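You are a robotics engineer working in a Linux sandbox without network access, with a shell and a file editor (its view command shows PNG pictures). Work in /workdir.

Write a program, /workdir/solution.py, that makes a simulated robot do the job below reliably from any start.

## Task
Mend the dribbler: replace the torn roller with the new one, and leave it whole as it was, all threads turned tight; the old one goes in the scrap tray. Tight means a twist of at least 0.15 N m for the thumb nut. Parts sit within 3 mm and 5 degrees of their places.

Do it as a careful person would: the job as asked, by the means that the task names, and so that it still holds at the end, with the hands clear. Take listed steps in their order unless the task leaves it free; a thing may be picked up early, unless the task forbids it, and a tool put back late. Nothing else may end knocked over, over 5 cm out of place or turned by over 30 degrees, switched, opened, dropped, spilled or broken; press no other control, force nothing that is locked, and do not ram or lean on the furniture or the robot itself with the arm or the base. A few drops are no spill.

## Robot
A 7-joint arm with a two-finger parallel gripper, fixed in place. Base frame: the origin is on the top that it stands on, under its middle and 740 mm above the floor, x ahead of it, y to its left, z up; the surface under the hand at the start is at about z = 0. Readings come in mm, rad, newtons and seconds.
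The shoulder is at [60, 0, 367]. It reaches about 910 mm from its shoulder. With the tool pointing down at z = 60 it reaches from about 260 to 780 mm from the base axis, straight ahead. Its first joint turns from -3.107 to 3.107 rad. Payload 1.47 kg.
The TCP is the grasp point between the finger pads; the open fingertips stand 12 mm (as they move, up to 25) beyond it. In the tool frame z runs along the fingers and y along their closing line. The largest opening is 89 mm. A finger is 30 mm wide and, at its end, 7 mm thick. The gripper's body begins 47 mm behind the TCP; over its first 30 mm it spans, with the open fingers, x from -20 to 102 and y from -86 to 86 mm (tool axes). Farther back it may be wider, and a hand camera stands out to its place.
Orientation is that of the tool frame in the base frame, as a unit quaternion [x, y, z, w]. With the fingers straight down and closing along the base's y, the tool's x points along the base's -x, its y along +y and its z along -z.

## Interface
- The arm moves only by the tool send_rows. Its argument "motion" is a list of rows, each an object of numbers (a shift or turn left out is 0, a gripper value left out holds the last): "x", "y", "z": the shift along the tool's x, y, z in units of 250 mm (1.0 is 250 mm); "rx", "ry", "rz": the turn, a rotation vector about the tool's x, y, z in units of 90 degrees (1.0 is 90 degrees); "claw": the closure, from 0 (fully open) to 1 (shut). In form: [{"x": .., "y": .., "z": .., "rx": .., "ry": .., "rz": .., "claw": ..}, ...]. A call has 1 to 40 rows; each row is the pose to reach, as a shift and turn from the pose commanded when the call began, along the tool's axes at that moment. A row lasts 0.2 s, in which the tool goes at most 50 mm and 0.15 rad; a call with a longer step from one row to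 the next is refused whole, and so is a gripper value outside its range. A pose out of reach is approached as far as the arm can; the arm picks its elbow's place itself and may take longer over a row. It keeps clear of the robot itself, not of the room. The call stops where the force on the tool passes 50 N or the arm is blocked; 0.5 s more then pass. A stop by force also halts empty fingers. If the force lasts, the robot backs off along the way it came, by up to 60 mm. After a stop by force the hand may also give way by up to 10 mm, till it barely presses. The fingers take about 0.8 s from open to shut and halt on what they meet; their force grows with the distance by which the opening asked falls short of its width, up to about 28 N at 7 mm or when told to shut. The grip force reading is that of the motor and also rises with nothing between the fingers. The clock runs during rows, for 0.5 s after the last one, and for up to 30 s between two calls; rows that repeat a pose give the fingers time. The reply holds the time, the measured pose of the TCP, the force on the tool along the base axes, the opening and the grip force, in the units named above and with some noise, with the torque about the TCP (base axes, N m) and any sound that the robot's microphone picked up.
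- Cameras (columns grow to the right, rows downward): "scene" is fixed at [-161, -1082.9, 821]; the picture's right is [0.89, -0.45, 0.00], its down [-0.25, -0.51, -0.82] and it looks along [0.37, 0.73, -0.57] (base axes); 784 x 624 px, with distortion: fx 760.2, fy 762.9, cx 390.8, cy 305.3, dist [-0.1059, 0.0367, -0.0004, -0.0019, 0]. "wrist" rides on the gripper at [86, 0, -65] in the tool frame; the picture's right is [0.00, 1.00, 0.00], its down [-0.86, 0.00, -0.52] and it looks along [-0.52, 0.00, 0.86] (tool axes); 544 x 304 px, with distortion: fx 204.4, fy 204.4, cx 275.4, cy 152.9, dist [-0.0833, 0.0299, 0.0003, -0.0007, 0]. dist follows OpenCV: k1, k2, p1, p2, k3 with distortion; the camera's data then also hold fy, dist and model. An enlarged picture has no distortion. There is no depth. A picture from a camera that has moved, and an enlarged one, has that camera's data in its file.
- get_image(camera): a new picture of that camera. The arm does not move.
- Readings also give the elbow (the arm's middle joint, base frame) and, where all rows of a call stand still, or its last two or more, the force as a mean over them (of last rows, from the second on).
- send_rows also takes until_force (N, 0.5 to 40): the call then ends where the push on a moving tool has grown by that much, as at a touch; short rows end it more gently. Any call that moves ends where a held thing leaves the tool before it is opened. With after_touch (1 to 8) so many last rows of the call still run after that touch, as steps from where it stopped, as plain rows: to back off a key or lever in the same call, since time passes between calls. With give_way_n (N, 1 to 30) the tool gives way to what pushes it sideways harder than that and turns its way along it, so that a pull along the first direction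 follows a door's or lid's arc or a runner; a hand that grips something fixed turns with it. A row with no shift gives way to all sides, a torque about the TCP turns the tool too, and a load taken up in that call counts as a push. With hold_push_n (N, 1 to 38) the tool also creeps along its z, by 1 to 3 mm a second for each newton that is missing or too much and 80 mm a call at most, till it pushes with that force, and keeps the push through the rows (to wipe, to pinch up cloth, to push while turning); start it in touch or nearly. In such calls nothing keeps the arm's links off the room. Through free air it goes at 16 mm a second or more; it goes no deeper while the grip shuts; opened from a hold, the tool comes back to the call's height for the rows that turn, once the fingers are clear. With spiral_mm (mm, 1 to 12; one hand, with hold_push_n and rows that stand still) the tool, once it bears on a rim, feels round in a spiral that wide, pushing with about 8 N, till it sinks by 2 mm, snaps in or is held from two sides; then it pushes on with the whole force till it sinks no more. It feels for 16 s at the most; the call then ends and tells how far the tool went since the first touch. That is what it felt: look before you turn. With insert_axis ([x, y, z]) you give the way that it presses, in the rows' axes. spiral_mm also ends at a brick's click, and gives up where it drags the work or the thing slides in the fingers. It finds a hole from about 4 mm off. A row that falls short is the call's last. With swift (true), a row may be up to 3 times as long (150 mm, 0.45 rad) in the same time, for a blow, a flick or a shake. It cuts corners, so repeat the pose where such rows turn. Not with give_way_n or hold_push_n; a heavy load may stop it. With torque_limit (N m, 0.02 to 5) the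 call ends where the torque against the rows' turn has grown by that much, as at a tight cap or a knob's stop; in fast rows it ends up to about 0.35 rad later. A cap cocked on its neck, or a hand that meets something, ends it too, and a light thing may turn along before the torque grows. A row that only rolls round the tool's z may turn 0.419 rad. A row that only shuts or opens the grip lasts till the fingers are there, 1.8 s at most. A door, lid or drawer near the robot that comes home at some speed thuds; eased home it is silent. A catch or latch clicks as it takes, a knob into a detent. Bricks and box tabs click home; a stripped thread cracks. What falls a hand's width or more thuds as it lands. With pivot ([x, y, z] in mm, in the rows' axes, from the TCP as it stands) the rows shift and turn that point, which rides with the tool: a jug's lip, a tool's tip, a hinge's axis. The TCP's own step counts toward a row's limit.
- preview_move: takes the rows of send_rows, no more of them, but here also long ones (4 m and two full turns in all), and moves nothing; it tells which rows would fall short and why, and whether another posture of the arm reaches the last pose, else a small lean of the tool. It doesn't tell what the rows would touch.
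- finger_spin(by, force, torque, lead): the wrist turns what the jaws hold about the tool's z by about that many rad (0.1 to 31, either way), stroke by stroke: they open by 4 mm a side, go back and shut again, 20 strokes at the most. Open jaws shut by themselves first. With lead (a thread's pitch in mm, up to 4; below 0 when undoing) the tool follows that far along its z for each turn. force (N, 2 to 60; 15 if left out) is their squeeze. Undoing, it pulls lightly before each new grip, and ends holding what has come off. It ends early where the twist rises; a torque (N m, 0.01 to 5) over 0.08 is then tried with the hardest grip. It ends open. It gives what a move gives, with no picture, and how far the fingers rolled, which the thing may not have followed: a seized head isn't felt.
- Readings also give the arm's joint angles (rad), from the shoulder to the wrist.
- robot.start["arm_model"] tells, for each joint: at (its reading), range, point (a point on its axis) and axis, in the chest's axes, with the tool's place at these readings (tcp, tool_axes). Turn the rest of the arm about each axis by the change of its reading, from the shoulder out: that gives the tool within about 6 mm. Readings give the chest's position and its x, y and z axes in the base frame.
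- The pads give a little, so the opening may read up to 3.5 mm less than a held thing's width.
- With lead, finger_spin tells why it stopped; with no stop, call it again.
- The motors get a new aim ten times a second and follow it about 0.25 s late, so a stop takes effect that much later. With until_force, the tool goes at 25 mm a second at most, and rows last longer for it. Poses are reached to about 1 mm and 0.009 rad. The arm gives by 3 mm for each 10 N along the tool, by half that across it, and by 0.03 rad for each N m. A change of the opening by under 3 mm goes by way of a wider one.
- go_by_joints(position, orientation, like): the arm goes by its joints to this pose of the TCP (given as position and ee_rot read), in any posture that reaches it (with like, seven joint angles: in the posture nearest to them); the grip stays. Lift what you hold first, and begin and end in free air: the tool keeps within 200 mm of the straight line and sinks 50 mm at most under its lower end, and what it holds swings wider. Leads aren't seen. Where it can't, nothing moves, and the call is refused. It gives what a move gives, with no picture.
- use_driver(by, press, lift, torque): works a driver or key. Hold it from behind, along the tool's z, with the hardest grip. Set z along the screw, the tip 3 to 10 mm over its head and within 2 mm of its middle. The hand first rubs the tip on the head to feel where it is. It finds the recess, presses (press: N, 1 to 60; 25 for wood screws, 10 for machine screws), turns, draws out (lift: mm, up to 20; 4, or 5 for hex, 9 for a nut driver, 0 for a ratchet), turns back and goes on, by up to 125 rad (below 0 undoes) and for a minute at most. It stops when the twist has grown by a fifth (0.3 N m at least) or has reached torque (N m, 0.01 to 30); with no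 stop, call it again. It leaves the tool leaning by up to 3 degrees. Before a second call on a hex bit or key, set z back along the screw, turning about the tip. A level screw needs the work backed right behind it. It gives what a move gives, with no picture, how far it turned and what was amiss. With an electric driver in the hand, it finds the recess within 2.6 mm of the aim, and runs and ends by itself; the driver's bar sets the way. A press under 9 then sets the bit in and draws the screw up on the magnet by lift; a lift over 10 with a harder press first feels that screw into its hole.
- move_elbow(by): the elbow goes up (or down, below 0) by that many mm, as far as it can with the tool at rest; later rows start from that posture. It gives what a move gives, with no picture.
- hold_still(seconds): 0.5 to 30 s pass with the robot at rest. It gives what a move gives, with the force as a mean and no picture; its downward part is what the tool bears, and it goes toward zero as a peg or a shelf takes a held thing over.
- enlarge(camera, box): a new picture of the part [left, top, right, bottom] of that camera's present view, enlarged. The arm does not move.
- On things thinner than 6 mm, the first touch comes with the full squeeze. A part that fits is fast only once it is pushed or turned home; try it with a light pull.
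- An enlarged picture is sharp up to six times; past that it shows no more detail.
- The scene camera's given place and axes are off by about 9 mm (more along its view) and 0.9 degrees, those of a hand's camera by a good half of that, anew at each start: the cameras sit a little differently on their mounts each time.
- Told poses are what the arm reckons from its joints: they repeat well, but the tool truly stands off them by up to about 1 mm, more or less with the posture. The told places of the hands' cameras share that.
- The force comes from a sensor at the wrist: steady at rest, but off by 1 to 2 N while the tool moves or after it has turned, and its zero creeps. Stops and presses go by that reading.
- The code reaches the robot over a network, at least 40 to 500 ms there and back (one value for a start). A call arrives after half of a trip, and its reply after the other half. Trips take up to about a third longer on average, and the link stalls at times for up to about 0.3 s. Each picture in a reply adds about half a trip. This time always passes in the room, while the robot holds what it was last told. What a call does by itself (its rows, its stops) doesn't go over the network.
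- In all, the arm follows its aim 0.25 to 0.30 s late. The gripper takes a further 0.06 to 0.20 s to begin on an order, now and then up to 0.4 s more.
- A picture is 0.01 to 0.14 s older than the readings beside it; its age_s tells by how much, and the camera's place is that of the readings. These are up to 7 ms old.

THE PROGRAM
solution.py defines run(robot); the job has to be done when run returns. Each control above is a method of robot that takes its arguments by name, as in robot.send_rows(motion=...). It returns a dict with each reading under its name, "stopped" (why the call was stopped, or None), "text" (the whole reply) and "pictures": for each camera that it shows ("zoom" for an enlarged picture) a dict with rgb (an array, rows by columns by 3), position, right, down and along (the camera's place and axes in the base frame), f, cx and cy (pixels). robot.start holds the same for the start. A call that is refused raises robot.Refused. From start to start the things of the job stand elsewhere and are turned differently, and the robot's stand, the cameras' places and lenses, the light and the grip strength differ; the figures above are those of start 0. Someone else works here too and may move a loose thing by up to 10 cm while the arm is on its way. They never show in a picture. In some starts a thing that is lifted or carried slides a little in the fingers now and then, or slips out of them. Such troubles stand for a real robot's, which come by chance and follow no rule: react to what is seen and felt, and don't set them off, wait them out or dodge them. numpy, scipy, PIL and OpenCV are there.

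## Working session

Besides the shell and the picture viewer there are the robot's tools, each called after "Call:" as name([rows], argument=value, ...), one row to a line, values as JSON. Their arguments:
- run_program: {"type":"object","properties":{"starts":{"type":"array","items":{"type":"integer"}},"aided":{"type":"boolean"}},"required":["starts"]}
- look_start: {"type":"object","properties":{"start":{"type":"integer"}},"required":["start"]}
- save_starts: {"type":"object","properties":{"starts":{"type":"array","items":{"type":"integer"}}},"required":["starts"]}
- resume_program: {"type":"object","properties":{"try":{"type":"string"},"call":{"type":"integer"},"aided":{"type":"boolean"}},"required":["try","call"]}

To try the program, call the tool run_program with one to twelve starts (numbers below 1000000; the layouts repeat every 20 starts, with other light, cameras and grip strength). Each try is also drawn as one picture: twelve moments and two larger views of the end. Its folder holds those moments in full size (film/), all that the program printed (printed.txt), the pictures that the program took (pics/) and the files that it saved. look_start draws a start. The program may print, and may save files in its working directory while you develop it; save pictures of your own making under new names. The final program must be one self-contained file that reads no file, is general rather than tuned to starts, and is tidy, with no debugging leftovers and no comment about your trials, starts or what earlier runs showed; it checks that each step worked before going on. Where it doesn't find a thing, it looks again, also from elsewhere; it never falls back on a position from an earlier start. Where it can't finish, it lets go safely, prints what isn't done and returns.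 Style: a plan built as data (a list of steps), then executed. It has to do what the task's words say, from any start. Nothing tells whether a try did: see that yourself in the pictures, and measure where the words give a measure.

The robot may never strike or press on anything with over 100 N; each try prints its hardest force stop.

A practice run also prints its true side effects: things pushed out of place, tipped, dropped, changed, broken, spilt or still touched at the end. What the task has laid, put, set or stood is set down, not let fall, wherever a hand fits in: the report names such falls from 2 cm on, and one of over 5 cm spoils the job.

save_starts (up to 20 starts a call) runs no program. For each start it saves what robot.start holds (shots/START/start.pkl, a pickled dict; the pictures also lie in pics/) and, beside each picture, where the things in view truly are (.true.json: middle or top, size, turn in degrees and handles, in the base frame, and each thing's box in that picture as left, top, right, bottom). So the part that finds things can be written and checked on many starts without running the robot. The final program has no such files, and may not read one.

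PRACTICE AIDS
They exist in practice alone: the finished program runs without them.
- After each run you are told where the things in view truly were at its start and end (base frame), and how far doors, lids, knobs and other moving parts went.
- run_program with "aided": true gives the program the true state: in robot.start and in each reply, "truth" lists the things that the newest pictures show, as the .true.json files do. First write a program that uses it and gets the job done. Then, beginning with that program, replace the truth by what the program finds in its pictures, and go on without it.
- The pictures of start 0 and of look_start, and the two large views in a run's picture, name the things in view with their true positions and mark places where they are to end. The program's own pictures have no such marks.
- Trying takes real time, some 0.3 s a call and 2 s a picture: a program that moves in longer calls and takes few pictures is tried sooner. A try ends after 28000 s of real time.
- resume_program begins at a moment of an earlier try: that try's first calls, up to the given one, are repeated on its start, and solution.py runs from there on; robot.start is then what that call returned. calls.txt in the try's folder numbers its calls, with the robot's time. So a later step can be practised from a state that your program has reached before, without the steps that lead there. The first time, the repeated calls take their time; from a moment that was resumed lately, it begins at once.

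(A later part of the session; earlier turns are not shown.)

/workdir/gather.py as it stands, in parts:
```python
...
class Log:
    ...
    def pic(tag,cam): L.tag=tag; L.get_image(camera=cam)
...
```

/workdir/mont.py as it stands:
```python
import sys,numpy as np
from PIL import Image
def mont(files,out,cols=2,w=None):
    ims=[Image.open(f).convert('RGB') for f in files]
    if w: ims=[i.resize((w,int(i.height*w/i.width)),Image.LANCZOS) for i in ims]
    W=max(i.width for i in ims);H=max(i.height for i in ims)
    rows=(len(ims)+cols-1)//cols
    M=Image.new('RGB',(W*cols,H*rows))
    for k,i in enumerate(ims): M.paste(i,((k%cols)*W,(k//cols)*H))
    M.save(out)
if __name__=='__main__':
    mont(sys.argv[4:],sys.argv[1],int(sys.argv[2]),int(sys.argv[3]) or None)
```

View /tmp/m2.png

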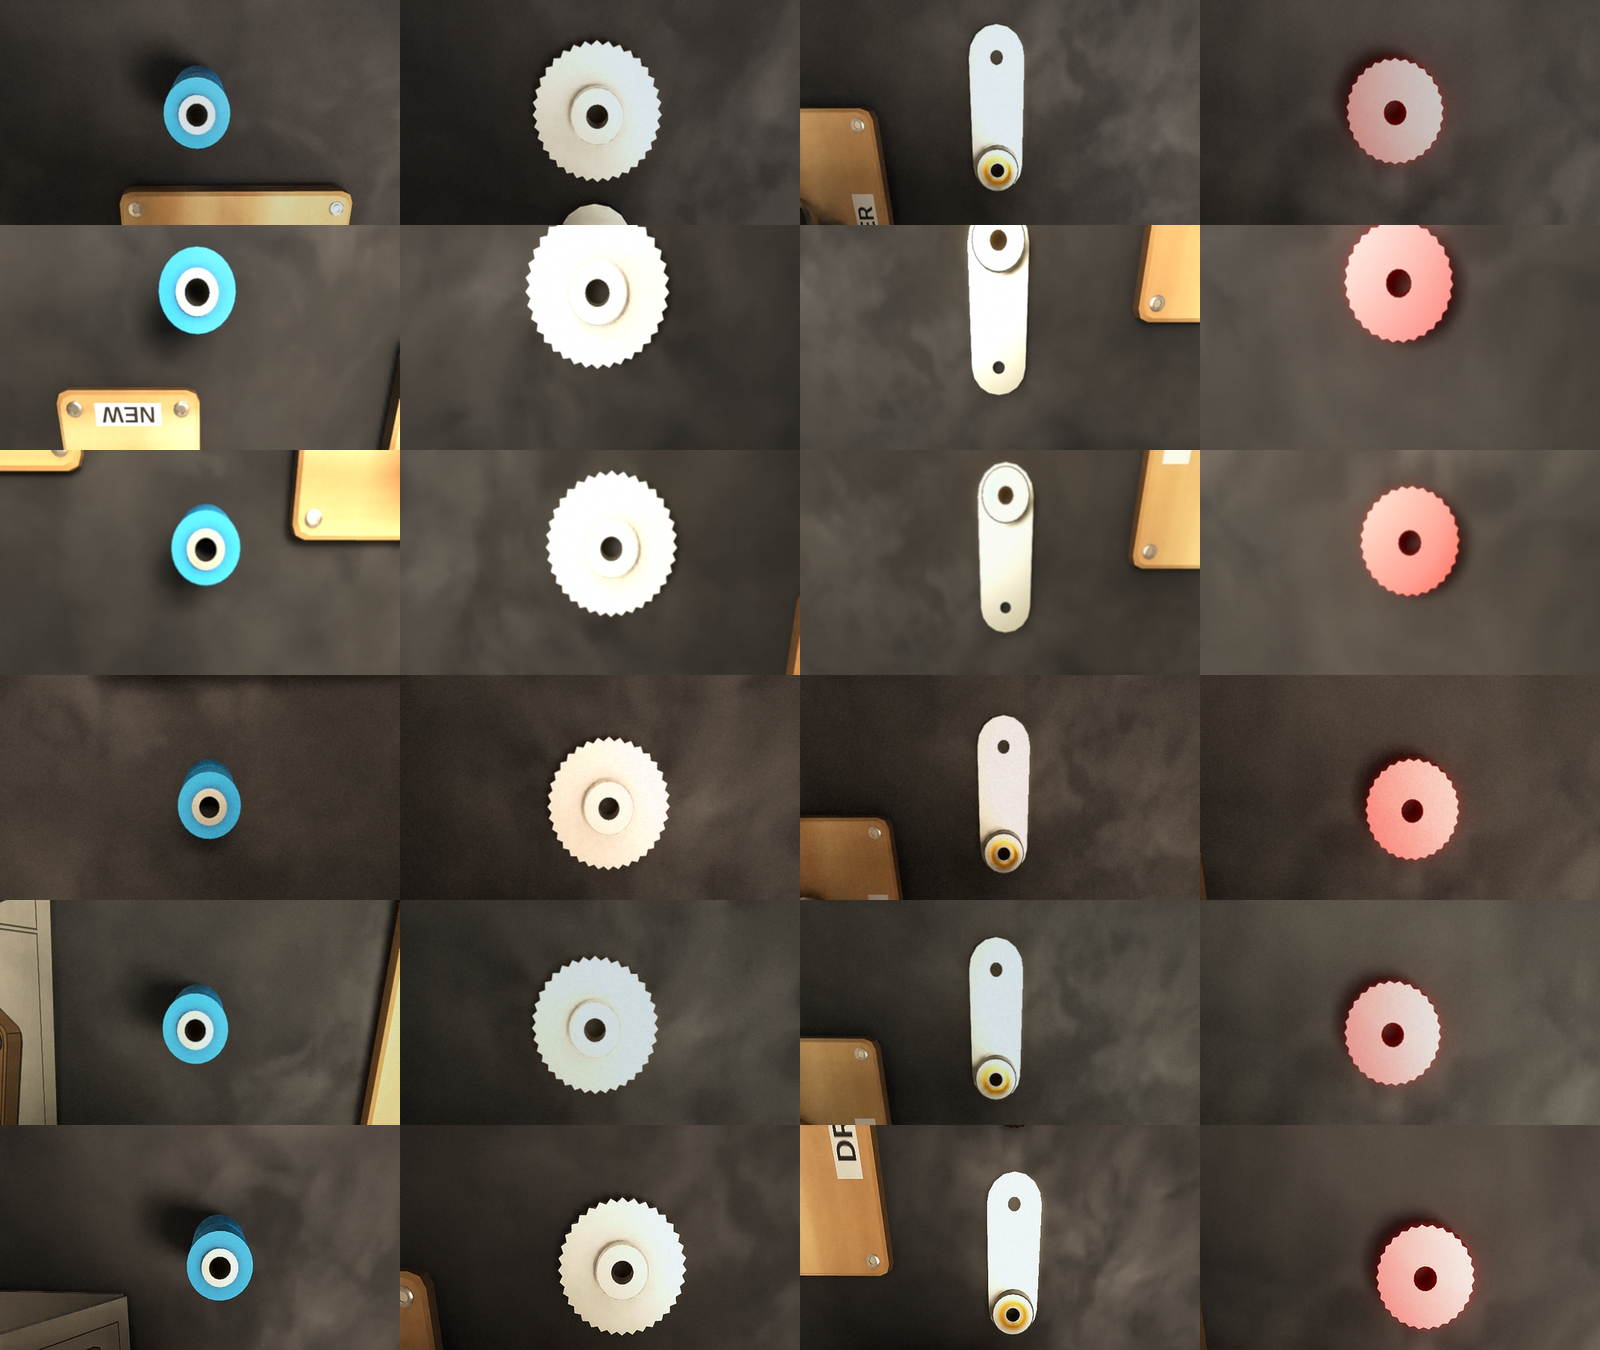

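View /tmp/m3.png

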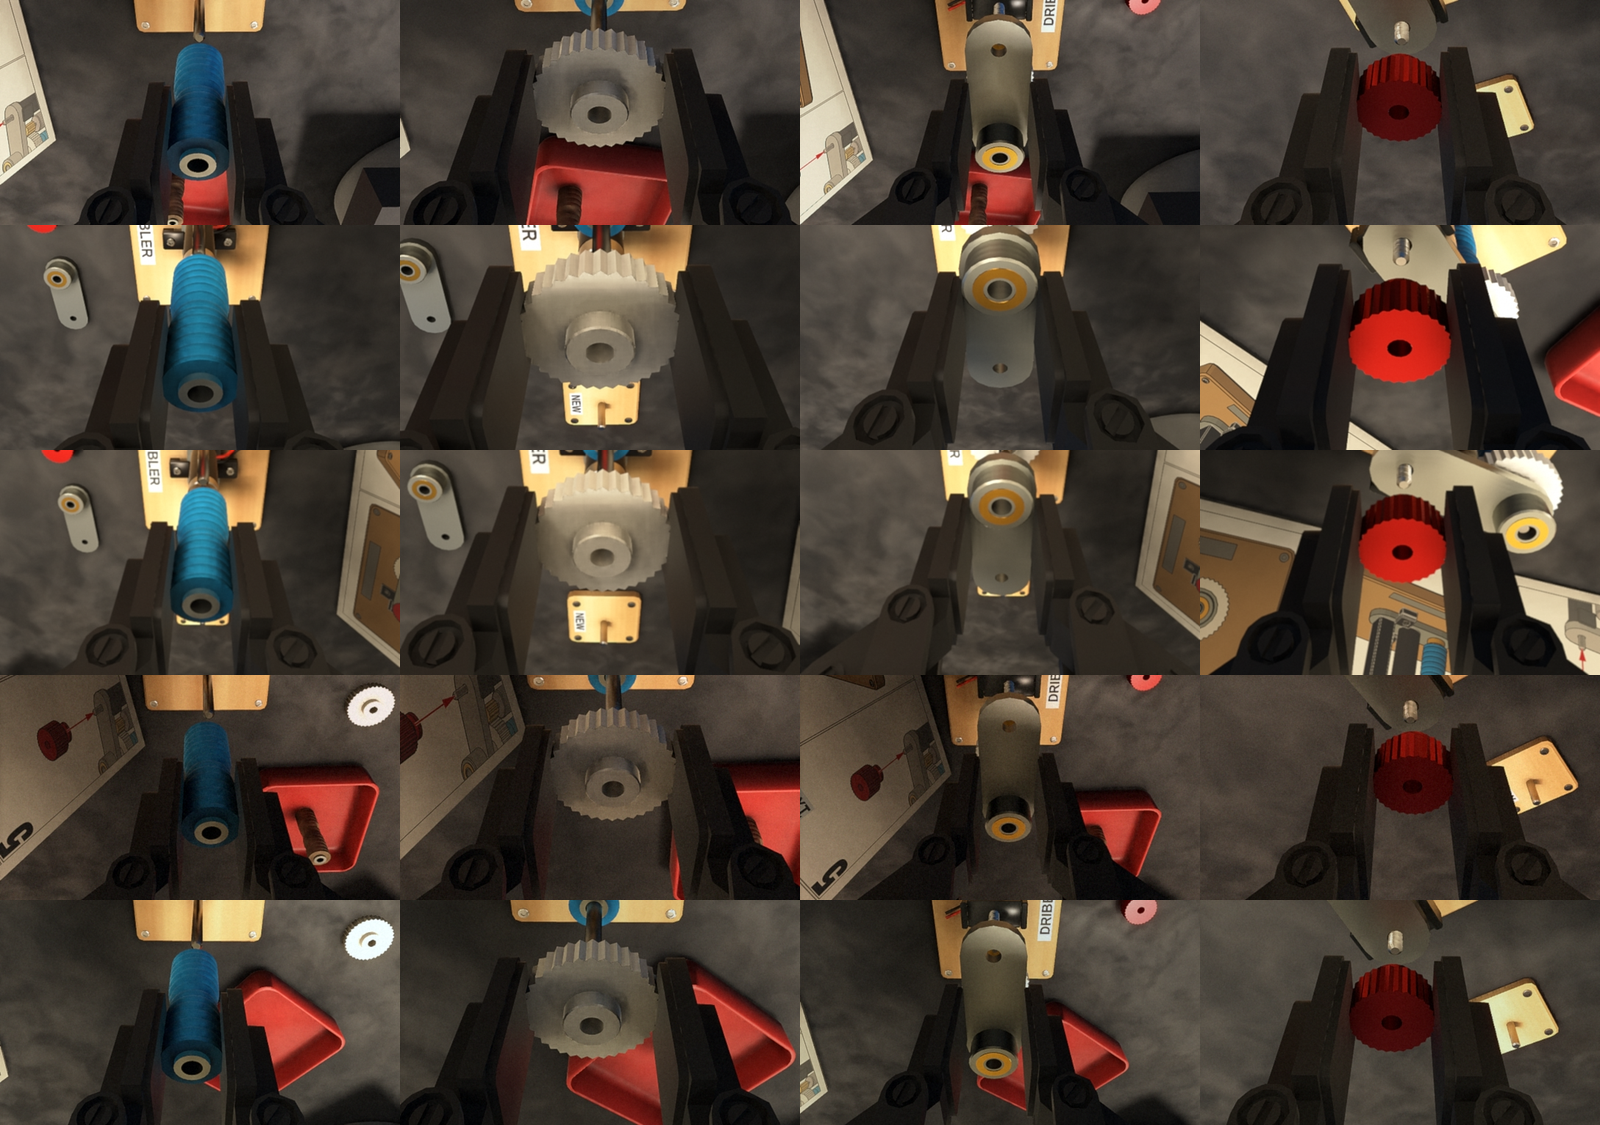

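```bash
cd /workdir; cat > ana.py <<'E'
import json,glob,sys,numpy as np
from scipy.spatial.transform import Rotation as Rot
W={'thumb nut':24,'side plate':25,'drive gear':37,'torn roller':20,'new roller':20}
for d in sorted(glob.glob(sys.argv[1])):
    out=[];cur=None
    for l in open(d+'/log.jsonl'):
        r=json.loads(l)
        if not r['position'] or r['tag'] in('unscrew','screw'): continue
        p=np.array(r['position']);R=Rot.from_quat(r['ee_rot']).as_matrix();h=None
        if r['gripper_force']>15 and r['grip_width']>10:
            c=[(np.linalg.norm(R.T@(np.array(t['centre'])-p)-[0,0,20]),t) for t in r['truth'] or [] if t['name'] in W and abs(W[t['name']]-r['grip_width'])<2]
            c=[x for x in c if x[0]<25]
            if c: h=min(c,key=lambda x:x[0])[1]
        if h is None: cur=None; continue
        q=np.r_[R.T@(np.array(h['centre'])-p),h['tilt']]
        if cur is None or cur[0]!=h['name']: cur=[h['name'],[]]; out.append(cur)
        cur[1].append(q)
    print(d[-7:],' | '.join(f"{n.split()[0][:3]}{n.split()[1][0]} {np.round(np.ptp(np.array(q),axis=0),1).tolist()}" for n,q in out if np.ptp(np.array(q),axis=0).max()>1.6))
E
python3 ana.py 'runs/012_*'; for s in 0 2 5 7 10 14 15 16 21; do echo == $s; grep -E "^(roll 4.4|finger_spin)" runs/012_start$s/printed.txt | tail -3 | sed -E 's/ (tl|F)\[[^]]*\]//g' | cut -c1-330; done
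```

```text
_start0 
start10 sidp [0.5, 0.7, 2.1, 0.0] | thun [0.8, 0.4, 2.1, 1.0]
start14 
start15 
start16 
start18 
start19 
_start2 newr [0.8, 0.9, 0.8, 2.0]
start21 
_start4 torr [1.0, 0.6, 0.3, 2.0]
_start5 thun [0.8, 1.6, 0.8, 1.0]
_start7 newr [0.6, 0.4, 0.7, 2.0] | thun [0.8, 1.2, 0.7, 2.0]
== 0
roll 4.4 {'torque_limit': 0.1} t300.2 p[269.4, -322.8, 127.9] yaw163.4 T[0.41, -0.72, 0.01] w24.0 g28.2  [-0.147, 0.201, -0.806, 2.555, 0.33, 0.466, 2.194]
roll 4.4 {'torque_limit': 0.1} t308.4 p[269.8, -323.2, 127.7] yaw-103.1 T[0.12, -0.19, -0.03] w24.0 g27.6 stopped in row 9: the torque grew by the amount asked; the commanded pose is now the measured one [-0.396, 0.164, -0.571, 2.555, 0.199, 0.456, 0.66]
finger_spin {'by': 3, 'lead': 0.8, 'force': 25, 'torque': 0.24} t322.2 p[270.0, -323.3, 127.2] yaw-75.3 T[0.03, -0.07, -0.01] w35.5 g0.0 fingers rolled: 0.017 | strokes: 2 | stopped: the twist at the wrist rose to the torque asked for
== 2
roll 4.4 {'torque_limit': 0.1} t402.3 p[230.6, -376.9, 124.2] yaw157.3 T[-0.2, 0.1, 0.03] w23.8 g27.8  [-0.651, 0.246, -0.471, 2.45, 0.251, 0.485, 2.204]
roll 4.4 {'torque_limit': 0.1} t412.5 p[229.9, -376.8, 124.4] yaw-108.6 T[0.02, 0.09, -0.08] w23.8 g28.3 stopped in row 9: the torque grew by the amount asked; the commanded pose is now the measured one [-0.909, 0.223, -0.227, 2.452, 0.117, 0.48, 0.66]
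finger_spin {'by': 3, 'lead': 0.8, 'force': 25, 'torque': 0.24} t427.1 p[231.0, -378.3, 124.5] yaw117.3 T[-0.19, 0.12, 0.02] w35.6 g0.0 fingers rolled: 3.002 | strokes: 2
== 5
roll 4.4 {'torque_limit': 0.1} t340.7 p[560.0, -179.2, 126.3] yaw-149.4 T[0.05, 0.0, 0.03] w24.1 g27.9  [-0.187, 0.506, -0.162, 1.991, 0.126, 0.653, 2.178]
roll 4.4 {'torque_limit': 0.1} t349.7 p[560.9, -180.0, 125.9] yaw-54.5 T[-0.12, 0.11, -0.11] w23.8 g27.8 stopped in row 9: the torque grew by the amount asked; the commanded pose is now the measured one [-0.471, 0.51, 0.133, 1.983, -0.105, 0.66, 0.677]
finger_spin {'by': 3, 'lead': 0.8, 'force': 25, 'torque': 0.24} t364.9 p[561.0, -179.7, 126.0] yaw-32.5 T[-0.05, 0.01, -0.01] w35.6 g0.1 fingers rolled: 0.017 | strokes: 2 | stopped: the twist at the wrist rose to the torque asked for
== 7
roll 4.4 {'torque_limit': 0.1} t305.2 p[523.9, -214.7, 126.0] yaw-165.1 T[-0.05, -0.05, 0.01] w23.9 g27.9  [0.038, 0.504, -0.482, 2.07, 0.38, 0.648, 2.183]
roll 4.4 {'torque_limit': 0.1} t313.7 p[525.9, -214.9, 125.9] yaw-62.8 T[-0.04, 0.14, -0.04] w23.9 g27.5 stopped in row 8: the torque grew by the amount asked; the commanded pose is now the measured one [-0.281, 0.459, -0.154, 2.072, 0.117, 0.616, 0.581]
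finger_spin {'by': 3, 'lead': 0.8, 'force': 25, 'torque': 0.24} t326.6 p[525.2, -214.3, 126.2] yaw158.8 T[0.1, -0.07, 0.01] w36.9 g0.0 fingers rolled: 3.002 | strokes: 2
== 10
roll 4.4 {'torque_limit': 0.1} t336.7 p[219.8, -373.2, 124.1] yaw122.6 T[0.41, -0.08, 0.05] w24.1 g27.7  [0.182, 0.798, -1.312, 2.391, 1.112, 0.885, 2.206]
roll 4.4 {'torque_limit': 0.1} t346.1 p[220.2, -372.7, 123.7] yaw-134.2 T[0.25, -0.06, -0.06] w23.7 g27.8 stopped in row 8: the torque grew by the amount asked; the commanded pose is now the measured one [0.016, 0.503, -1.119, 2.429, 0.806, 0.646, 0.597]
finger_spin {'by': 3, 'lead': 0.8, 'force': 25, 'torque': 0.24} t364.9 p[220.1, -372.8, 123.3] yaw-133.3 T[0.16, -0.07, 0.01] w35.6 g0.0 fingers rolled: 0.82 | strokes: 2 | stopped: the twist at the wrist rose to the torque asked for
== 14
roll 4.4 {'torque_limit': 0.1} t318.9 p[422.1, 170.4, 127.8] yaw-102.6 T[0.0, 0.02, 0.0] w23.5 g28.1  [0.534, 0.175, -0.091, 2.503, 0.033, 0.466, 2.204]
roll 4.4 {'torque_limit': 0.1} t327.5 p[422.4, 169.9, 127.1] yaw-3.0 T[-0.35, 0.18, -0.05] w23.5 g28.2 stopped in row 9: the torque grew by the amount asked; the commanded pose is now the measured one [0.314, 0.175, 0.119, 2.508, -0.058, 0.457, 0.536]
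finger_spin {'by': 3, 'lead': 0.8, 'force': 25, 'torque': 0.24} t345.4 p[422.5, 169.9, 127.2] yaw-20.1 T[-0.21, 0.13, -0.03] w36.8 g0.1 fingers rolled: 0.768 | strokes: 2 | stopped: the twist at the wrist rose to the torque asked for
== 15
roll 4.4 {'torque_limit': 0.1} t380.2 p[490.1, -178.8, 126.4] yaw-157.5 T[0.09, 0.05, -0.04] w23.7 g28.0  [-0.063, 0.356, -0.325, 2.257, 0.223, 0.555, 2.19]
roll 4.4 {'torque_limit': 0.1} t390.3 p[489.9, -178.7, 126.4] yaw-49.5 T[-0.07, 0.11, -0.03] w24.0 g27.7 stopped in row 8: the torque grew by the amount asked; the commanded pose is now the measured one [-0.394, 0.335, 0.0, 2.264, 0.003, 0.541, 0.468]
finger_spin {'by': 3, 'lead': 0.8, 'force': 25, 'torque': 0.24} t414.8 p[489.9, -178.4, 126.2] yaw-165.1 T[0.06, 0.02, -0.02] w36.9 g0.1 fingers rolled: 3.002 | strokes: 3
== 16
roll 4.4 {'torque_limit': 0.1} t330.3 p[490.1, -178.9, 127.8] yaw-166.2 T[0.02, -0.15, 0.02] w23.9 g28.3  [0.227, 0.407, -0.609, 2.251, 0.426, 0.588, 2.197]
roll 4.4 {'torque_limit': 0.1} t339.7 p[489.9, -178.7, 127.4] yaw-60.1 T[0.03, -0.06, -0.09] w23.9 g27.9 stopped in row 8: the torque grew by the amount asked; the commanded pose is now the measured one [-0.11, 0.346, -0.278, 2.262, 0.182, 0.55, 0.524]
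finger_spin {'by': 3, 'lead': 0.8, 'force': 25, 'torque': 0.24} t356.5 p[490.0, -178.6, 126.9] yaw-45.0 T[-0.04, 0.01, 0.0] w36.1 g0.0 fingers rolled: 0.663 | strokes: 2 | stopped: the twist at the wrist rose to the torque asked for
== 21
roll 4.4 {'torque_limit': 0.1} t306.0 p[419.9, -178.6, 123.3] yaw-168.6 T[0.07, 0.11, 0.03] w23.6 g28.2  [0.333, 0.267, -0.749, 2.491, 0.407, 0.482, 2.182]
roll 4.4 {'torque_limit': 0.1} t314.3 p[419.4, -178.6, 123.0] yaw-64.0 T[0.06, -0.04, -0.1] w23.6 g28.3 stopped in row 8: the torque grew by the amount asked; the commanded pose is now the measured one [-0.021, 0.209, -0.415, 2.501, 0.19, 0.454, 0.518]
finger_spin {'by': 3, 'lead': 0.8, 'force': 25, 'torque': 0.24} t336.1 p[419.6, -178.5, 122.3] yaw-175.8 T[0.15, 0.35, 0.02] w35.6 g0.0 fingers rolled: 3.002 | strokes: 3
```

```bash
cd /workdir; python3 - <<'E'
import json,numpy as np
from scipy.spatial.transform import Rotation as Rot
for s in (0,2,5,7,10,14,15,16,19,21):
    L=[json.loads(l) for l in open(f'runs/012_start{s}/log.jsonl')]
    i=[k for k,r in enumerate(L) if r['call']=='finger_spin'][-1]
    def ny(r):
        t=[t for t in r['truth'] if t['name']=='thumb nut']
        return t[0]['yaw'] if t else np.nan
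    S=[r for r in L[:i+1] if r['tag']=='screw']
    y=[ny(r) for r in S]
    d=[(b-a) for a,b in zip(y[:-1],y[1:])]
    tot=sum((-x+20)%360-20 for x in d)
    print(s,'last',[ny(r) for r in L[i-5:i+1]],'spin',(ny(L[i-1])-ny(L[i])+20)%360-20,'total',tot,'init',ny(L[0]), 'z',S[-1]['position'][2])
E
tail -c 600 runs/012_start2/calls.txt; ls runs/012_start2 | grep -v '^p[0-9]'
```

```text
0 last [-104.0, -104.0, 97.0, 97.0, 97.0, 89.0] spin 8.0 total 2185.0 init -90.0 z 127.2
2 last [74.0, 74.0, -86.0, -85.0, -85.0, -111.0] spin 26.0 total 2203.0 init 90.0 z 124.5
5 last [-61.0, -61.0, 147.0, 147.0, 147.0, 130.0] spin 17.0 total 2185.0 init -45.0 z 126.0
7 last [-65.0, -65.0, 145.0, 145.0, 145.0, 125.0] spin 20.0 total 2189.0 init -45.0 z 126.2
10 last [-115.0, -115.0, 97.0, 97.0, 97.0, 73.0] spin 24.0 total 2188.0 init -90.0 z 123.3
14 last [84.0, 84.0, -70.0, -70.0, -70.0, -83.0] spin 13.0 total 2451.0 init 0.0 z 127.2
15 last [-59.0, -59.0, 157.0, 157.0, 157.0, 129.0] spin 28.0 total 2188.0 init -45.0 z 126.2
16 last [41.0, 41.0, -102.0, -101.0, -101.0, -123.0] spin 22.0 total 2436.0 init -45.0 z 126.9
19 last [-141.0, -141.0, 67.0, 67.0, 67.0, 48.0] spin 19.0 total 2189.0 init -135.0 z 127.1
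21 last [-57.0, -57.0, 155.0, 155.0, 155.0, 133.0] spin 22.0 total 2188.0 init -45.0 z 122.3
_rows
198 369.5 s send_rows
199 371.4 s send_rows
200 374.6 s send_rows
201 376.2 s send_rows
202 377.4 s send_rows
203 380.6 s send_rows
204 381.9 s send_rows
205 385.1 s send_rows
206 386.7 s send_rows
207 387.9 s send_rows
208 391.5 s send_rows
209 393.1 s send_rows
210 396.4 s send_rows
211 397.9 s send_rows
212 399.1 s send_rows
213 402.3 s send_rows
214 403.9 s send_rows
215 407.1 s send_rows
216 408.7 s send_rows
217 409.9 s send_rows
218 412.5 s send_rows
219 413.8 s send_rows
220 415.2 s send_rows
221 427.1 s finger_spin
222 428.3 s send_rows
223 433.3 s send_rows
224 433.7 s enlarge
calls.txt
film
film.png
log.jsonl
pics
printed.txt
solution.py
```

```bash
cd /workdir; python3 - <<'E'
import json
for f in ('p003_over','p006_cal','p077_top_nonut'):
    print(json.load(open(f'runs/012_start0/{f}.json'))['cam'])
for s in (0,2,4,5,7,10,14,15,16,18,19,21):
    j=json.load(open(f'runs/012_start{s}/p003_over.json'));c=j['cam']
    import numpy as np
    from scipy.spatial.transform import Rotation as Rot
    R=Rot.from_quat(j['q']).as_matrix()
    print(s,c['f'],c['cx'],c['cy'],c['dist'][:2],np.round(R.T@(np.array(c['position'])-j['pos']),1),np.round(R.T@c['along'],3))
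E
python3 mont.py /tmp/m2.png 4 480 runs/012_start{0,2,16}/p0{06,08,10,12}_cal.png
```

```text
{'position': [220.2, -382.9, 464.6], 'right': [-1.0, -0.0022, -0.0], 'down': [-0.0019, 0.8587, 0.5125], 'along': [-0.0012, 0.5125, -0.8587], 'f': 204.4, 'cx': 275.4, 'cy': 152.9, 'fy': 204.4, 'dist': [-0.0833, 0.0299, 0.0003, -0.0007, 0.0], 'model': 'radial', 'age_s': 0.018}
{'position': [269.6, -383.7, 293.9], 'right': [-1.0, 0.0012, 0.0035], 'down': [0.0028, 0.8549, 0.5187], 'along': [-0.0023, 0.5187, -0.8549], 'f': 612.7, 'cx': 277.7, 'cy': 224.3, 'age_s': 0.044}
{'position': [270.4, -318.9, 235.0], 'right': [-1.0, -0.0006, -0.0007], 'down': [-0.0009, 0.8561, 0.5168], 'along': [0.0004, 0.5168, -0.8561], 'f': 433.9, 'cx': 274.5, 'cy': 336.5, 'age_s': 0.04}
0 204.4 275.4 152.9 [-0.0833, 0.0299] [ 84.7   0.3 -64.9] [-0.515  0.     0.857]
2 204.4 275.4 152.9 [-0.0833, 0.0299] [ 86.2   0.9 -63. ] [-0.522 -0.006  0.853]
4 204.4 275.4 152.9 [-0.0833, 0.0299] [ 85.   -1.  -64.7] [-0.516 -0.     0.857]
5 204.4 275.4 152.9 [-0.0833, 0.0299] [ 87.6  -0.4 -64.6] [-0.515  0.001  0.857]
7 204.4 275.4 152.9 [-0.0833, 0.0299] [ 86.2  -1.  -64.4] [-0.517 -0.001  0.856]
10 204.4 275.4 152.9 [-0.0833, 0.0299] [ 85.7   0.4 -64.4] [-0.517  0.003  0.856]
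14 204.4 275.4 152.9 [-0.0833, 0.0299] [ 85.1   0.7 -64.3] [-0.518 -0.001  0.856]
15 204.4 275.4 152.9 [-0.0833, 0.0299] [ 86.7  -1.5 -64.3] [-0.519  0.001  0.855]
16 204.4 275.4 152.9 [-0.0833, 0.0299] [ 86.   -1.7 -64.6] [-0.515  0.     0.857]
18 204.4 275.4 152.9 [-0.0833, 0.0299] [ 87.7   0.1 -64.7] [-0.517 -0.003  0.856]
19 204.4 275.4 152.9 [-0.0833, 0.0299] [ 87.2   1.1 -64.3] [-0.516 -0.001  0.857]
21 204.4 275.4 152.9 [-0.0833, 0.0299] [ 88.1   0.6 -64.6] [-0.517 -0.001  0.856]
```

View /tmp/m2.png

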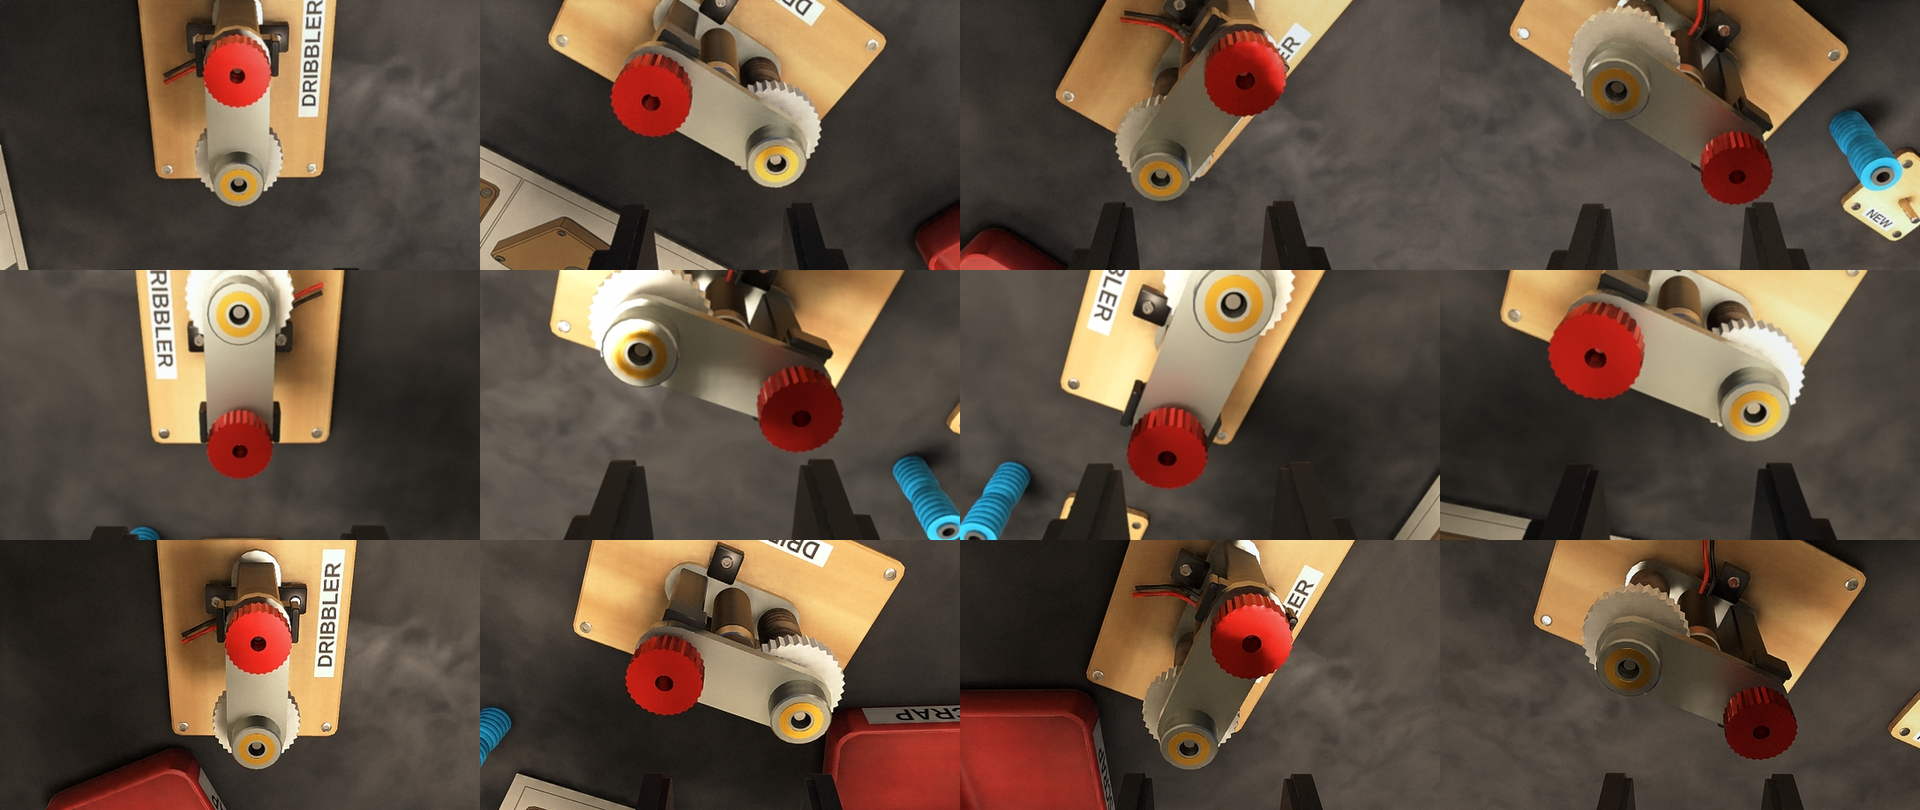

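```bash
cd /workdir; cat > vis0.py <<'E'
import numpy as np, cv2, json, glob
from scipy.spatial.transform import Rotation as Rot
Z=np.array([0,0,1.])
class View:
    def __init__(s,pic,fix=np.zeros(6)):
        s.pic=pic; s.rgb=pic['rgb']
        ax=np.array([pic['right'],pic['down'],pic['along']],float)
        s.position=np.array(pic['position'],float)+fix[:3]@ax
        s.axes=Rot.from_rotvec(fix[3:]).as_matrix()@ax
        s.f=np.array([pic['f'],pic.get('fy',pic['f'])]); s.c=np.array([pic['cx'],pic['cy']])
        s.dist=np.array(pic.get('dist',np.zeros(5)),float)
    def project(s,P):
        d=(np.asarray(P,float)-s.position)@s.axes.T
        z=np.maximum(d[...,2],1e-3); x=np.clip(d[...,0]/z,-3,3); y=np.clip(d[...,1]/z,-3,3)
        k1,k2,p1,p2,k3=s.dist; r=x*x+y*y; k=1+r*(k1+r*(k2+r*k3))
        return np.stack([x*k+2*p1*x*y+p2*(r+2*x*x),y*k+p1*(r+2*y*y)+2*p2*x*y],-1)*s.f+s.c
    def plane(s,C,half,res,img=None):
        g=np.arange(-half,half+res/2,res); X,Y=np.meshgrid(g,g)
        uv=s.project(np.stack([X,Y,0*X],-1)+C).astype(np.float32)
        return cv2.remap(s.rgb if img is None else img,uv[...,0],uv[...,1],cv2.INTER_LINEAR)
def load(f):
    j=json.load(open(f[:-4]+'.json')); p=dict(j['cam'],rgb=cv2.imread(f)[:,:,::-1].copy())
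    T={t['name']:t for t in j['truth'] or []}
    return p,T,np.array(j['pos']),Rot.from_quat(j['q']).as_matrix()
E
python3 - <<'E'
from vis0 import *
import pickle
for s in range(0,20,3):
    st=pickle.load(open(f'shots/{s}/start.pkl','rb'));c=st['pictures']['wrist'];R=Rot.from_quat(st['ee_rot']).as_matrix()
    print(s,np.round(R.T@(np.array(c['position'])-st['position']),1),np.round(R.T@c['along'],3),end='; ')
rows=[]
for s in (0,16):
  row=[]
  for tag,nm,half in (('top_new ','new roller',14),('top_driv','drive gear',21),('top_side','side plate',40),('top_thum','thumb nut',14)):
    f=sorted(glob.glob(f'runs/012_start{s}/p*_{tag}.png'))[-1];p,T,_,_=load(f);t=T[nm]
    C=np.array(t['centre']);C[2]=t['foot_top_z'][1]
    row.append(View(p).plane(C,half,half/200)[:400,:400])
  rows.append(np.hstack(row))
cv2.imwrite('/tmp/m1.png',np.vstack(rows)[:,:,::-1])
E
```

```text
0 [ 86.7   1.2 -64.6] [-0.517 -0.001  0.856]; 3 [ 86.7   1.1 -64.2] [-0.518  0.     0.856]; 6 [ 85.    0.9 -64. ] [-0.518 -0.     0.856]; 9 [ 85.2   0.7 -64.3] [-0.519  0.002  0.855]; 12 [ 86.4  -1.4 -64.5] [-0.518 -0.     0.856]; 15 [ 84.7   0.6 -64.3] [-0.516  0.001  0.856]; 18 [ 85.   -0.6 -64.3] [-0.517 -0.     0.856]; 
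```

View /tmp/m1.png

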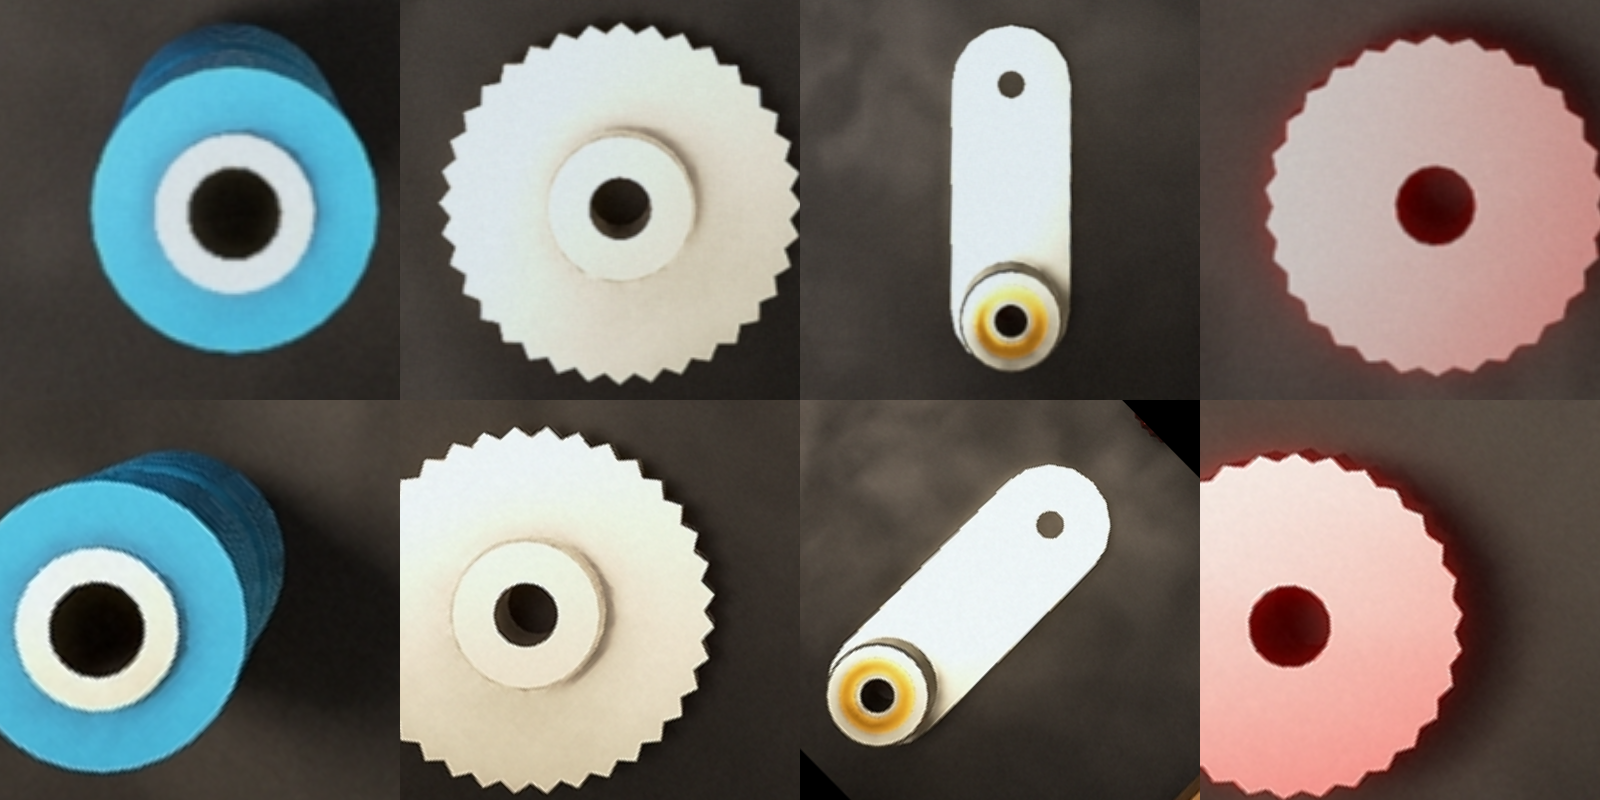

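```bash
cd /workdir; cat > vis1.py <<'E'
from vis0 import *
from scipy.optimize import least_squares, minimize
def circle(r,z,x=0.,a0=0,a1=2*np.pi,n=None):
    a=np.linspace(a0,a1,n or 32,endpoint=False)+(a1-a0)/(n or 32)/2
    return np.c_[x+r*np.cos(a),r*np.sin(a),z+0*a,-np.sin(a),np.cos(a),0*a]
def line(p,q,n=16):
    p,q=np.array(p,float),np.array(q,float); t=(np.arange(n)[:,None]+.5)/n
    return np.c_[p+t*(q-p),np.tile((q-p)/np.linalg.norm(q-p),(n,1))]
NUT=np.vstack([circle(11.6,16,n=48),circle(2.8,16,n=24)])
BUSH=np.vstack([circle(10,15),circle(7.3,15,n=24),circle(3.2,15,n=24)])
GEAR=np.vstack([circle(18,8,n=48),circle(7.6,13,n=16),circle(3.2,13,n=24)])
ROLLER=np.vstack([circle(10,54),circle(5.6,56,n=24),circle(3.2,56,n=24)])
PLATE=np.vstack([BUSH,circle(2.8,5,48,n=24),circle(12.5,5,48,-np.pi/2,np.pi/2,20),line([12,12.5,5],[48,12.5,5]),line([12,-12.5,5],[48,-12.5,5])])
def edges(v,sigma,power=1.):
    im=cv2.GaussianBlur(np.sqrt(v.rgb.astype(np.float32)+8),(0,0),sigma)
    gx,gy=cv2.Sobel(im,-1,1,0),cv2.Sobel(im,-1,0,1)
    e=(gx*gx+gy*gy).sum(2)
    return np.dstack([(gx*gx-gy*gy).sum(2),(2*gx*gy).sum(2)])/((e+9*np.median(e)+1e-4)**power)[...,None].astype(np.float32)
def score(v,field,outline,places,R):
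    pts=outline[:,:3]@R.T; tan=outline[:,3:]@R.T
    places=np.atleast_2d(places); mid=places.mean(0)
    t=v.project(mid+pts+.1*tan)-v.project(mid+pts); a=2*np.arctan2(t[:,1],t[:,0])
    uv=v.project(places[:,None]+pts).astype(np.float32)
    g=cv2.remap(field,uv[...,0],uv[...,1],cv2.INTER_LINEAR)
    return -(g[...,0]@np.cos(a)+g[...,1]@np.sin(a))/len(pts)
def Rz(a): return Rot.from_rotvec([0,0,a]).as_matrix()
def match(v,outline,near,reach,yaws=(0.,),step=.8):
    near=np.array(near,float); px=v.f[0]/((near+outline[:,:3].mean(0)-v.position)@v.axes[2])
    g=np.arange(-reach,reach+step/2,step); X,Y=np.meshgrid(g,g); places=near+np.c_[X.ravel(),Y.ravel(),0*X.ravel()]
    f=edges(v,max(1.,.45*px))
    S=np.array([score(v,f,outline,places,Rz(a)) for a in yaws]); i,j=np.unravel_index(S.argmax(),S.shape)
    fine=edges(v,max(1.,.3*px),.7); turn=len(yaws)>1
    x0=np.r_[places[j,:2],yaws[i]*30][:2+turn]
    pose=lambda x:(np.r_[x[:2],near[2]],Rz(x[2]/30 if turn else yaws[i]))
    x=minimize(lambda x:-score(v,fine,outline,*pose(x))[0],x0,method='Nelder-Mead',options=dict(initial_simplex=x0+np.vstack([0*x0,.4*np.eye(len(x0))]),xatol=.02,fatol=1e-3)).x
    P,R=pose(x); far=np.linalg.norm(places-P,axis=1)>3
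    return P,(x[2]/30 if turn else yaws[i]),score(v,f,outline,P,R)[0],S[:,far].max() if far.any() else 0
def calibrate(pics,seen,g,th):
    def res(x):
        u=np.array([np.cos(x[8]),np.sin(x[8]),0]); G=np.r_[x[6:8],0]; out=[x[:3]/4*.2,x[3:6]/.008*.2]
        for p,uv in zip(pics,seen):
            v=View(p,x[:6]); P=np.array([G+48*u+112*Z,G+106*Z])
            out.append(((v.project(P)-uv)*((P-v.position)@v.axes[2])[:,None]/v.f).ravel())
        return np.concatenate(out)
    r=least_squares(res,np.r_[np.zeros(6),g[:2],th],x_scale=[1,1,1,.005,.005,.005,1,1,.02])
    return r.x,r.fun[6:]
E
cat > t1.py <<'E'
from vis1 import *
import time,pickle
FIX={}
for d in sorted(glob.glob('runs/012_*')):
    pics=[];seen=[];q=[];t0=time.time()
    for f in sorted(glob.glob(d+'/p*_cal.png')):
        p,T,_,_=load(f);v=View(p)
        n=np.array(T['thumb nut']['centre'])*[1,1,0];g=np.array(T['drive gear']['centre'])*[1,1,0];th=np.radians(T['drive gear']['yaw'])
        a=match(v,NUT,n+96*Z,16);b=match(v,BUSH,g+91*Z,16)
        pics.append(p);seen.append(v.project([a[0]+16*Z,b[0]+15*Z]));q+=[a[2],a[3],b[2],b[3]]
    x,r=calibrate(pics,seen,g,th);FIX[d]=x
    q=np.array(q).reshape(-1,4)
    print(d[-7:],np.round(x[:3],1),np.round(np.degrees(x[3:6]),2),'err',np.round(x[6:8]-g[:2],1),round(np.degrees(x[8]-th),1),'res',round(r.std(),2),round(abs(r).max(),2),'q',np.round([q[:,0].min(),q[:,1].max(),q[:,2].min(),q[:,3].max()],2),round(time.time()-t0,1))
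pickle.dump(FIX,open('fix.pkl','wb'))
E
python3 t1.py
```

```text
_start0 [ 1.2  0.3 -2.6] [ 0.25 -0.27 -0.12] err [-0.5  0.9] 0.3 res 0.06 0.14 q [0.75 0.3  0.74 0.44] 0.5
start10 [ 3.7  3.5 -5.2] [0.08 0.25 0.09] err [-1.   0.8] 0.2 res 0.17 0.39 q [0.68 0.32 0.75 0.44] 0.4
start14 [-0.6 -3.1 -6.3] [ 0.04 -0.21 -0.04] err [-1.8 -1.1] -0.1 res 0.08 0.17 q [0.71 0.32 0.75 0.47] 0.5
start15 [ 3.8  2.  -1.2] [-0.89  0.23  0.02] err [1.5 1. ] -0.3 res 0.07 0.15 q [0.84 0.3  0.7  0.44] 0.4
start16 [-2.9 -7.4 -1.8] [0.39 0.63 0.14] err [1.3 1. ] -0.1 res 0.1 0.18 q [0.79 0.33 0.69 0.43] 0.4
start18 [-0.5  0.4 -2.1] [ 0.37 -0.35 -0.12] err [ 1.5 -0.6] -0.2 res 0.08 0.14 q [0.75 0.33 0.76 0.45] 0.4
start19 [0.6 6.  1.7] [0.15 0.46 0.21] err [1.9 0.1] -0.1 res 0.1 0.25 q [0.77 0.32 0.75 0.49] 0.4
_start2 [ 1.3  5.8 19.6] [-0.21 -0.05  0.05] err [0.6 1. ] 0.9 res 0.55 1.23 q [0.43 0.33 0.54 0.61] 0.4
start21 [-3.3 -3.5  4.1] [0.4  0.54 0.11] err [ 1.7 -1.1] -0.6 res 0.1 0.21 q [0.75 0.33 0.72 0.46] 0.4
_start4 [-1.2 -0.3 -4. ] [-0.36  0.01 -0.06] err [-0.5  1. ] -0.0 res 0.09 0.2 q [0.75 0.31 0.75 0.44] 0.4
_start5 [-1.5 -0.2  9.4] [0.22 0.14 0.24] err [ 0.7 -0.4] -0.1 res 0.18 0.43 q [0.45 0.34 0.59 0.43] 0.4
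_start7 [ -2.3  -0.2 -10.1] [ 0.4  -0.08  0.1 ] err [0.4 0.4] 0.2 res 0.17 0.41 q [0.56 0.29 0.67 0.4 ] 0.4
```

```bash
cd /workdir; cat > t1.py <<'E'
from vis1 import *
import time,pickle
FIX={}
for d in sorted(glob.glob('runs/012_*')):
    x=np.zeros(9);t0=time.time()
    for it in range(3):
      pics=[];seen=[];q=[]
      for f in sorted(glob.glob(d+'/p*_cal.png')):
        p,T,_,_=load(f);v=View(p,x[:6])
        n=np.array(T['thumb nut']['centre'])*[1,1,0];g=np.array(T['drive gear']['centre'])*[1,1,0];th=np.radians(T['drive gear']['yaw'])
        a=match(v,NUT,n+96*Z,16 if it==0 else 6);b=match(v,BUSH,g+91*Z,16 if it==0 else 6)
        pics.append(p);seen.append(v.project([a[0]+16*Z,b[0]+15*Z]));q+=[a[2],a[3],b[2],b[3]]
      x,r=calibrate(pics,seen,g,th);FIX[d]=x
    q=np.array(q).reshape(-1,4)
    print(d[-7:],np.round(x[:3],1),np.round(np.degrees(x[3:6]),2),'err',np.round(x[6:8]-g[:2],1),round(np.degrees(x[8]-th),1),'res',round(r.std(),2),round(abs(r).max(),2),'q',np.round([q[:,0].min(),q[:,1].max(),q[:,2].min(),q[:,3].max()],2),round(time.time()-t0,1))
pickle.dump(FIX,open('fix.pkl','wb'))
E
python3 t1.py
cat > t2.py <<'E'
from vis1 import *
import pickle
FIX=pickle.load(open('fix.pkl','rb'))
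for tag,nm,M in (('top_new ','new roller',ROLLER),('near_new','new roller',ROLLER),('top_driv','drive gear',GEAR),('top_side','side plate',PLATE),('top_thum','thumb nut',NUT),('grip_new','new roller',ROLLER),('hand_new','new roller',ROLLER),('hand_torn','torn roller',ROLLER),('grip_gear','drive gear',GEAR),('hand_gear','drive gear',GEAR),('grip_plate','side plate',PLATE),('hand_plate','side plate',PLATE),('grip_nut','thumb nut',NUT),('hand_nut','thumb nut',NUT)):
    out=[]
    for d in sorted(FIX):
        for f in sorted(glob.glob(f'{d}/p*_{tag}.png')):
            p,T,_,_=load(f);v=View(p,FIX[d][:6])
            if nm not in T: continue
            t=T[nm];P=np.array(t['centre']);P[2]=t['foot_top_z'][0];a=np.radians(t['yaw']);ys=(0.,)
            if M is PLATE: P=P-24*np.array([np.cos(a),np.sin(a),0]);ys=a+np.radians([-4,-2,0,2,4])
            Q,y,q,q2=match(v,M,P,8,ys); out.append([*(Q-P)[:2],q,q2,np.degrees(y-a) if M is PLATE else 0])
    o=np.array(out);print(tag,len(o),'err max',np.round(np.hypot(o[:,0],o[:,1]).max(),1),'yaw',np.round(abs(o[:,4]).max(),1),'q',np.round(np.sort(o[:,2])[[0,1,len(o)//2]],2),'q2max',o[:,3].max().round(2),'margin',np.round(np.sort(o[:,2]-o[:,3])[:3],2))
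E
python3 t2.py
```

```text
_start0 [ 1.2  0.2 -2.1] [ 0.27 -0.27 -0.14] err [-0.5  1. ] 0.3 res 0.07 0.16 q [0.77 0.32 0.76 0.45] 1.1
start10 [ 3.6  3.  -5. ] [0.21 0.23 0.  ] err [-1.   0.9] 0.1 res 0.11 0.24 q [0.8  0.34 0.71 0.44] 1.0
start14 [-0.6 -3.4 -5.9] [ 0.1  -0.22 -0.1 ] err [-1.9 -1.1] -0.1 res 0.08 0.17 q [0.76 0.32 0.73 0.44] 1.0
start15 [ 3.8  2.  -1.2] [-0.89  0.23  0.03] err [1.4 1. ] -0.3 res 0.07 0.14 q [0.84 0.31 0.7  0.43] 1.0
start16 [-2.9 -7.4 -1.9] [0.4  0.62 0.12] err [1.3 0.9] -0.1 res 0.1 0.19 q [0.79 0.31 0.7  0.42] 1.0
start18 [-0.6  0.3 -1.7] [ 0.37 -0.4  -0.13] err [ 1.4 -0.6] -0.2 res 0.07 0.15 q [0.76 0.34 0.76 0.46] 1.0
start19 [0.6 6.  1.8] [0.16 0.45 0.14] err [1.9 0.1] -0.3 res 0.05 0.11 q [0.8  0.32 0.68 0.5 ] 1.0
_start2 [ 0.4  5.2 17.5] [ 0.11 -0.34 -0.07] err [0.  1.3] 0.1 res 0.11 0.2 q [0.8  0.33 0.78 0.53] 1.0
start21 [-3.3 -3.4  4.1] [0.36 0.52 0.05] err [ 1.7 -1.2] -0.6 res 0.08 0.16 q [0.82 0.31 0.75 0.45] 1.0
_start4 [-1.3 -0.3 -3.6] [-0.36 -0.01 -0.08] err [-0.6  1. ] -0.0 res 0.08 0.15 q [0.76 0.32 0.74 0.44] 1.1
_start5 [-1.2  0.3  9. ] [0.05 0.2  0.05] err [ 0.7 -0.6] -0.1 res 0.03 0.06 q [0.78 0.31 0.7  0.41] 1.0
_start7 [-2.4 -0.  -9.2] [ 0.29 -0.1  -0.05] err [0.5 0.4] 0.2 res 0.12 0.23 q [0.78 0.31 0.7  0.4 ] 1.0
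top_new  12 err max 2.3 yaw 0.0 q [0.97 0.99 0.99] q2max 0.47 margin [0.52 0.54 0.56]
near_new 12 err max 1.9 yaw 0.0 q [0.86 0.86 0.92] q2max 0.41 margin [0.48 0.51 0.52]
top_driv 12 err max 2.8 yaw 0.0 q [0.65 0.66 0.72] q2max 0.3 margin [0.42 0.45 0.45]
top_side 10 err max 3.1 yaw 0.8 q [0.76 0.82 0.97] q2max 0.63 margin [0.26 0.28 0.34]
top_thum 10 err max 3.0 yaw 0.0 q [0.84 0.93 0.93] q2max 0.34 margin [0.52 0.59 0.6 ]
grip_new 12 err max 2.0 yaw 0.0 q [0.79 0.81 0.84] q2max 0.42 margin [0.41 0.41 0.44]
hand_new 12 err max 2.8 yaw 0.0 q [0.76 0.78 0.8 ] q2max 0.38 margin [0.45 0.46 0.46]
hand_torn 12 err max 2.6 yaw 0.0 q [0.79 0.8  0.82] q2max 0.4 margin [0.42 0.46 0.46]
grip_gear 22 err max 6.6 yaw 0.0 q [0.19 0.2  0.26] q2max 0.3 margin [0.01 0.03 0.04]
hand_gear 22 err max 2.1 yaw 0.0 q [0.43 0.45 0.5 ] q2max 0.28 margin [0.19 0.21 0.25]
grip_plate 22 err max 2.6 yaw 1.1 q [0.57 0.58 0.81] q2max 0.69 margin [0.18 0.2  0.24]
hand_plate 22 err max 2.6 yaw 1.1 q [0.57 0.66 0.82] q2max 0.63 margin [0.21 0.23 0.24]
grip_nut 10 err max 2.2 yaw 0.0 q [0.87 0.93 0.94] q2max 0.32 margin [0.56 0.61 0.62]
hand_nut 22 err max 3.0 yaw 0.0 q [0.73 0.74 0.86] q2max 0.34 margin [0.42 0.44 0.44]
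```

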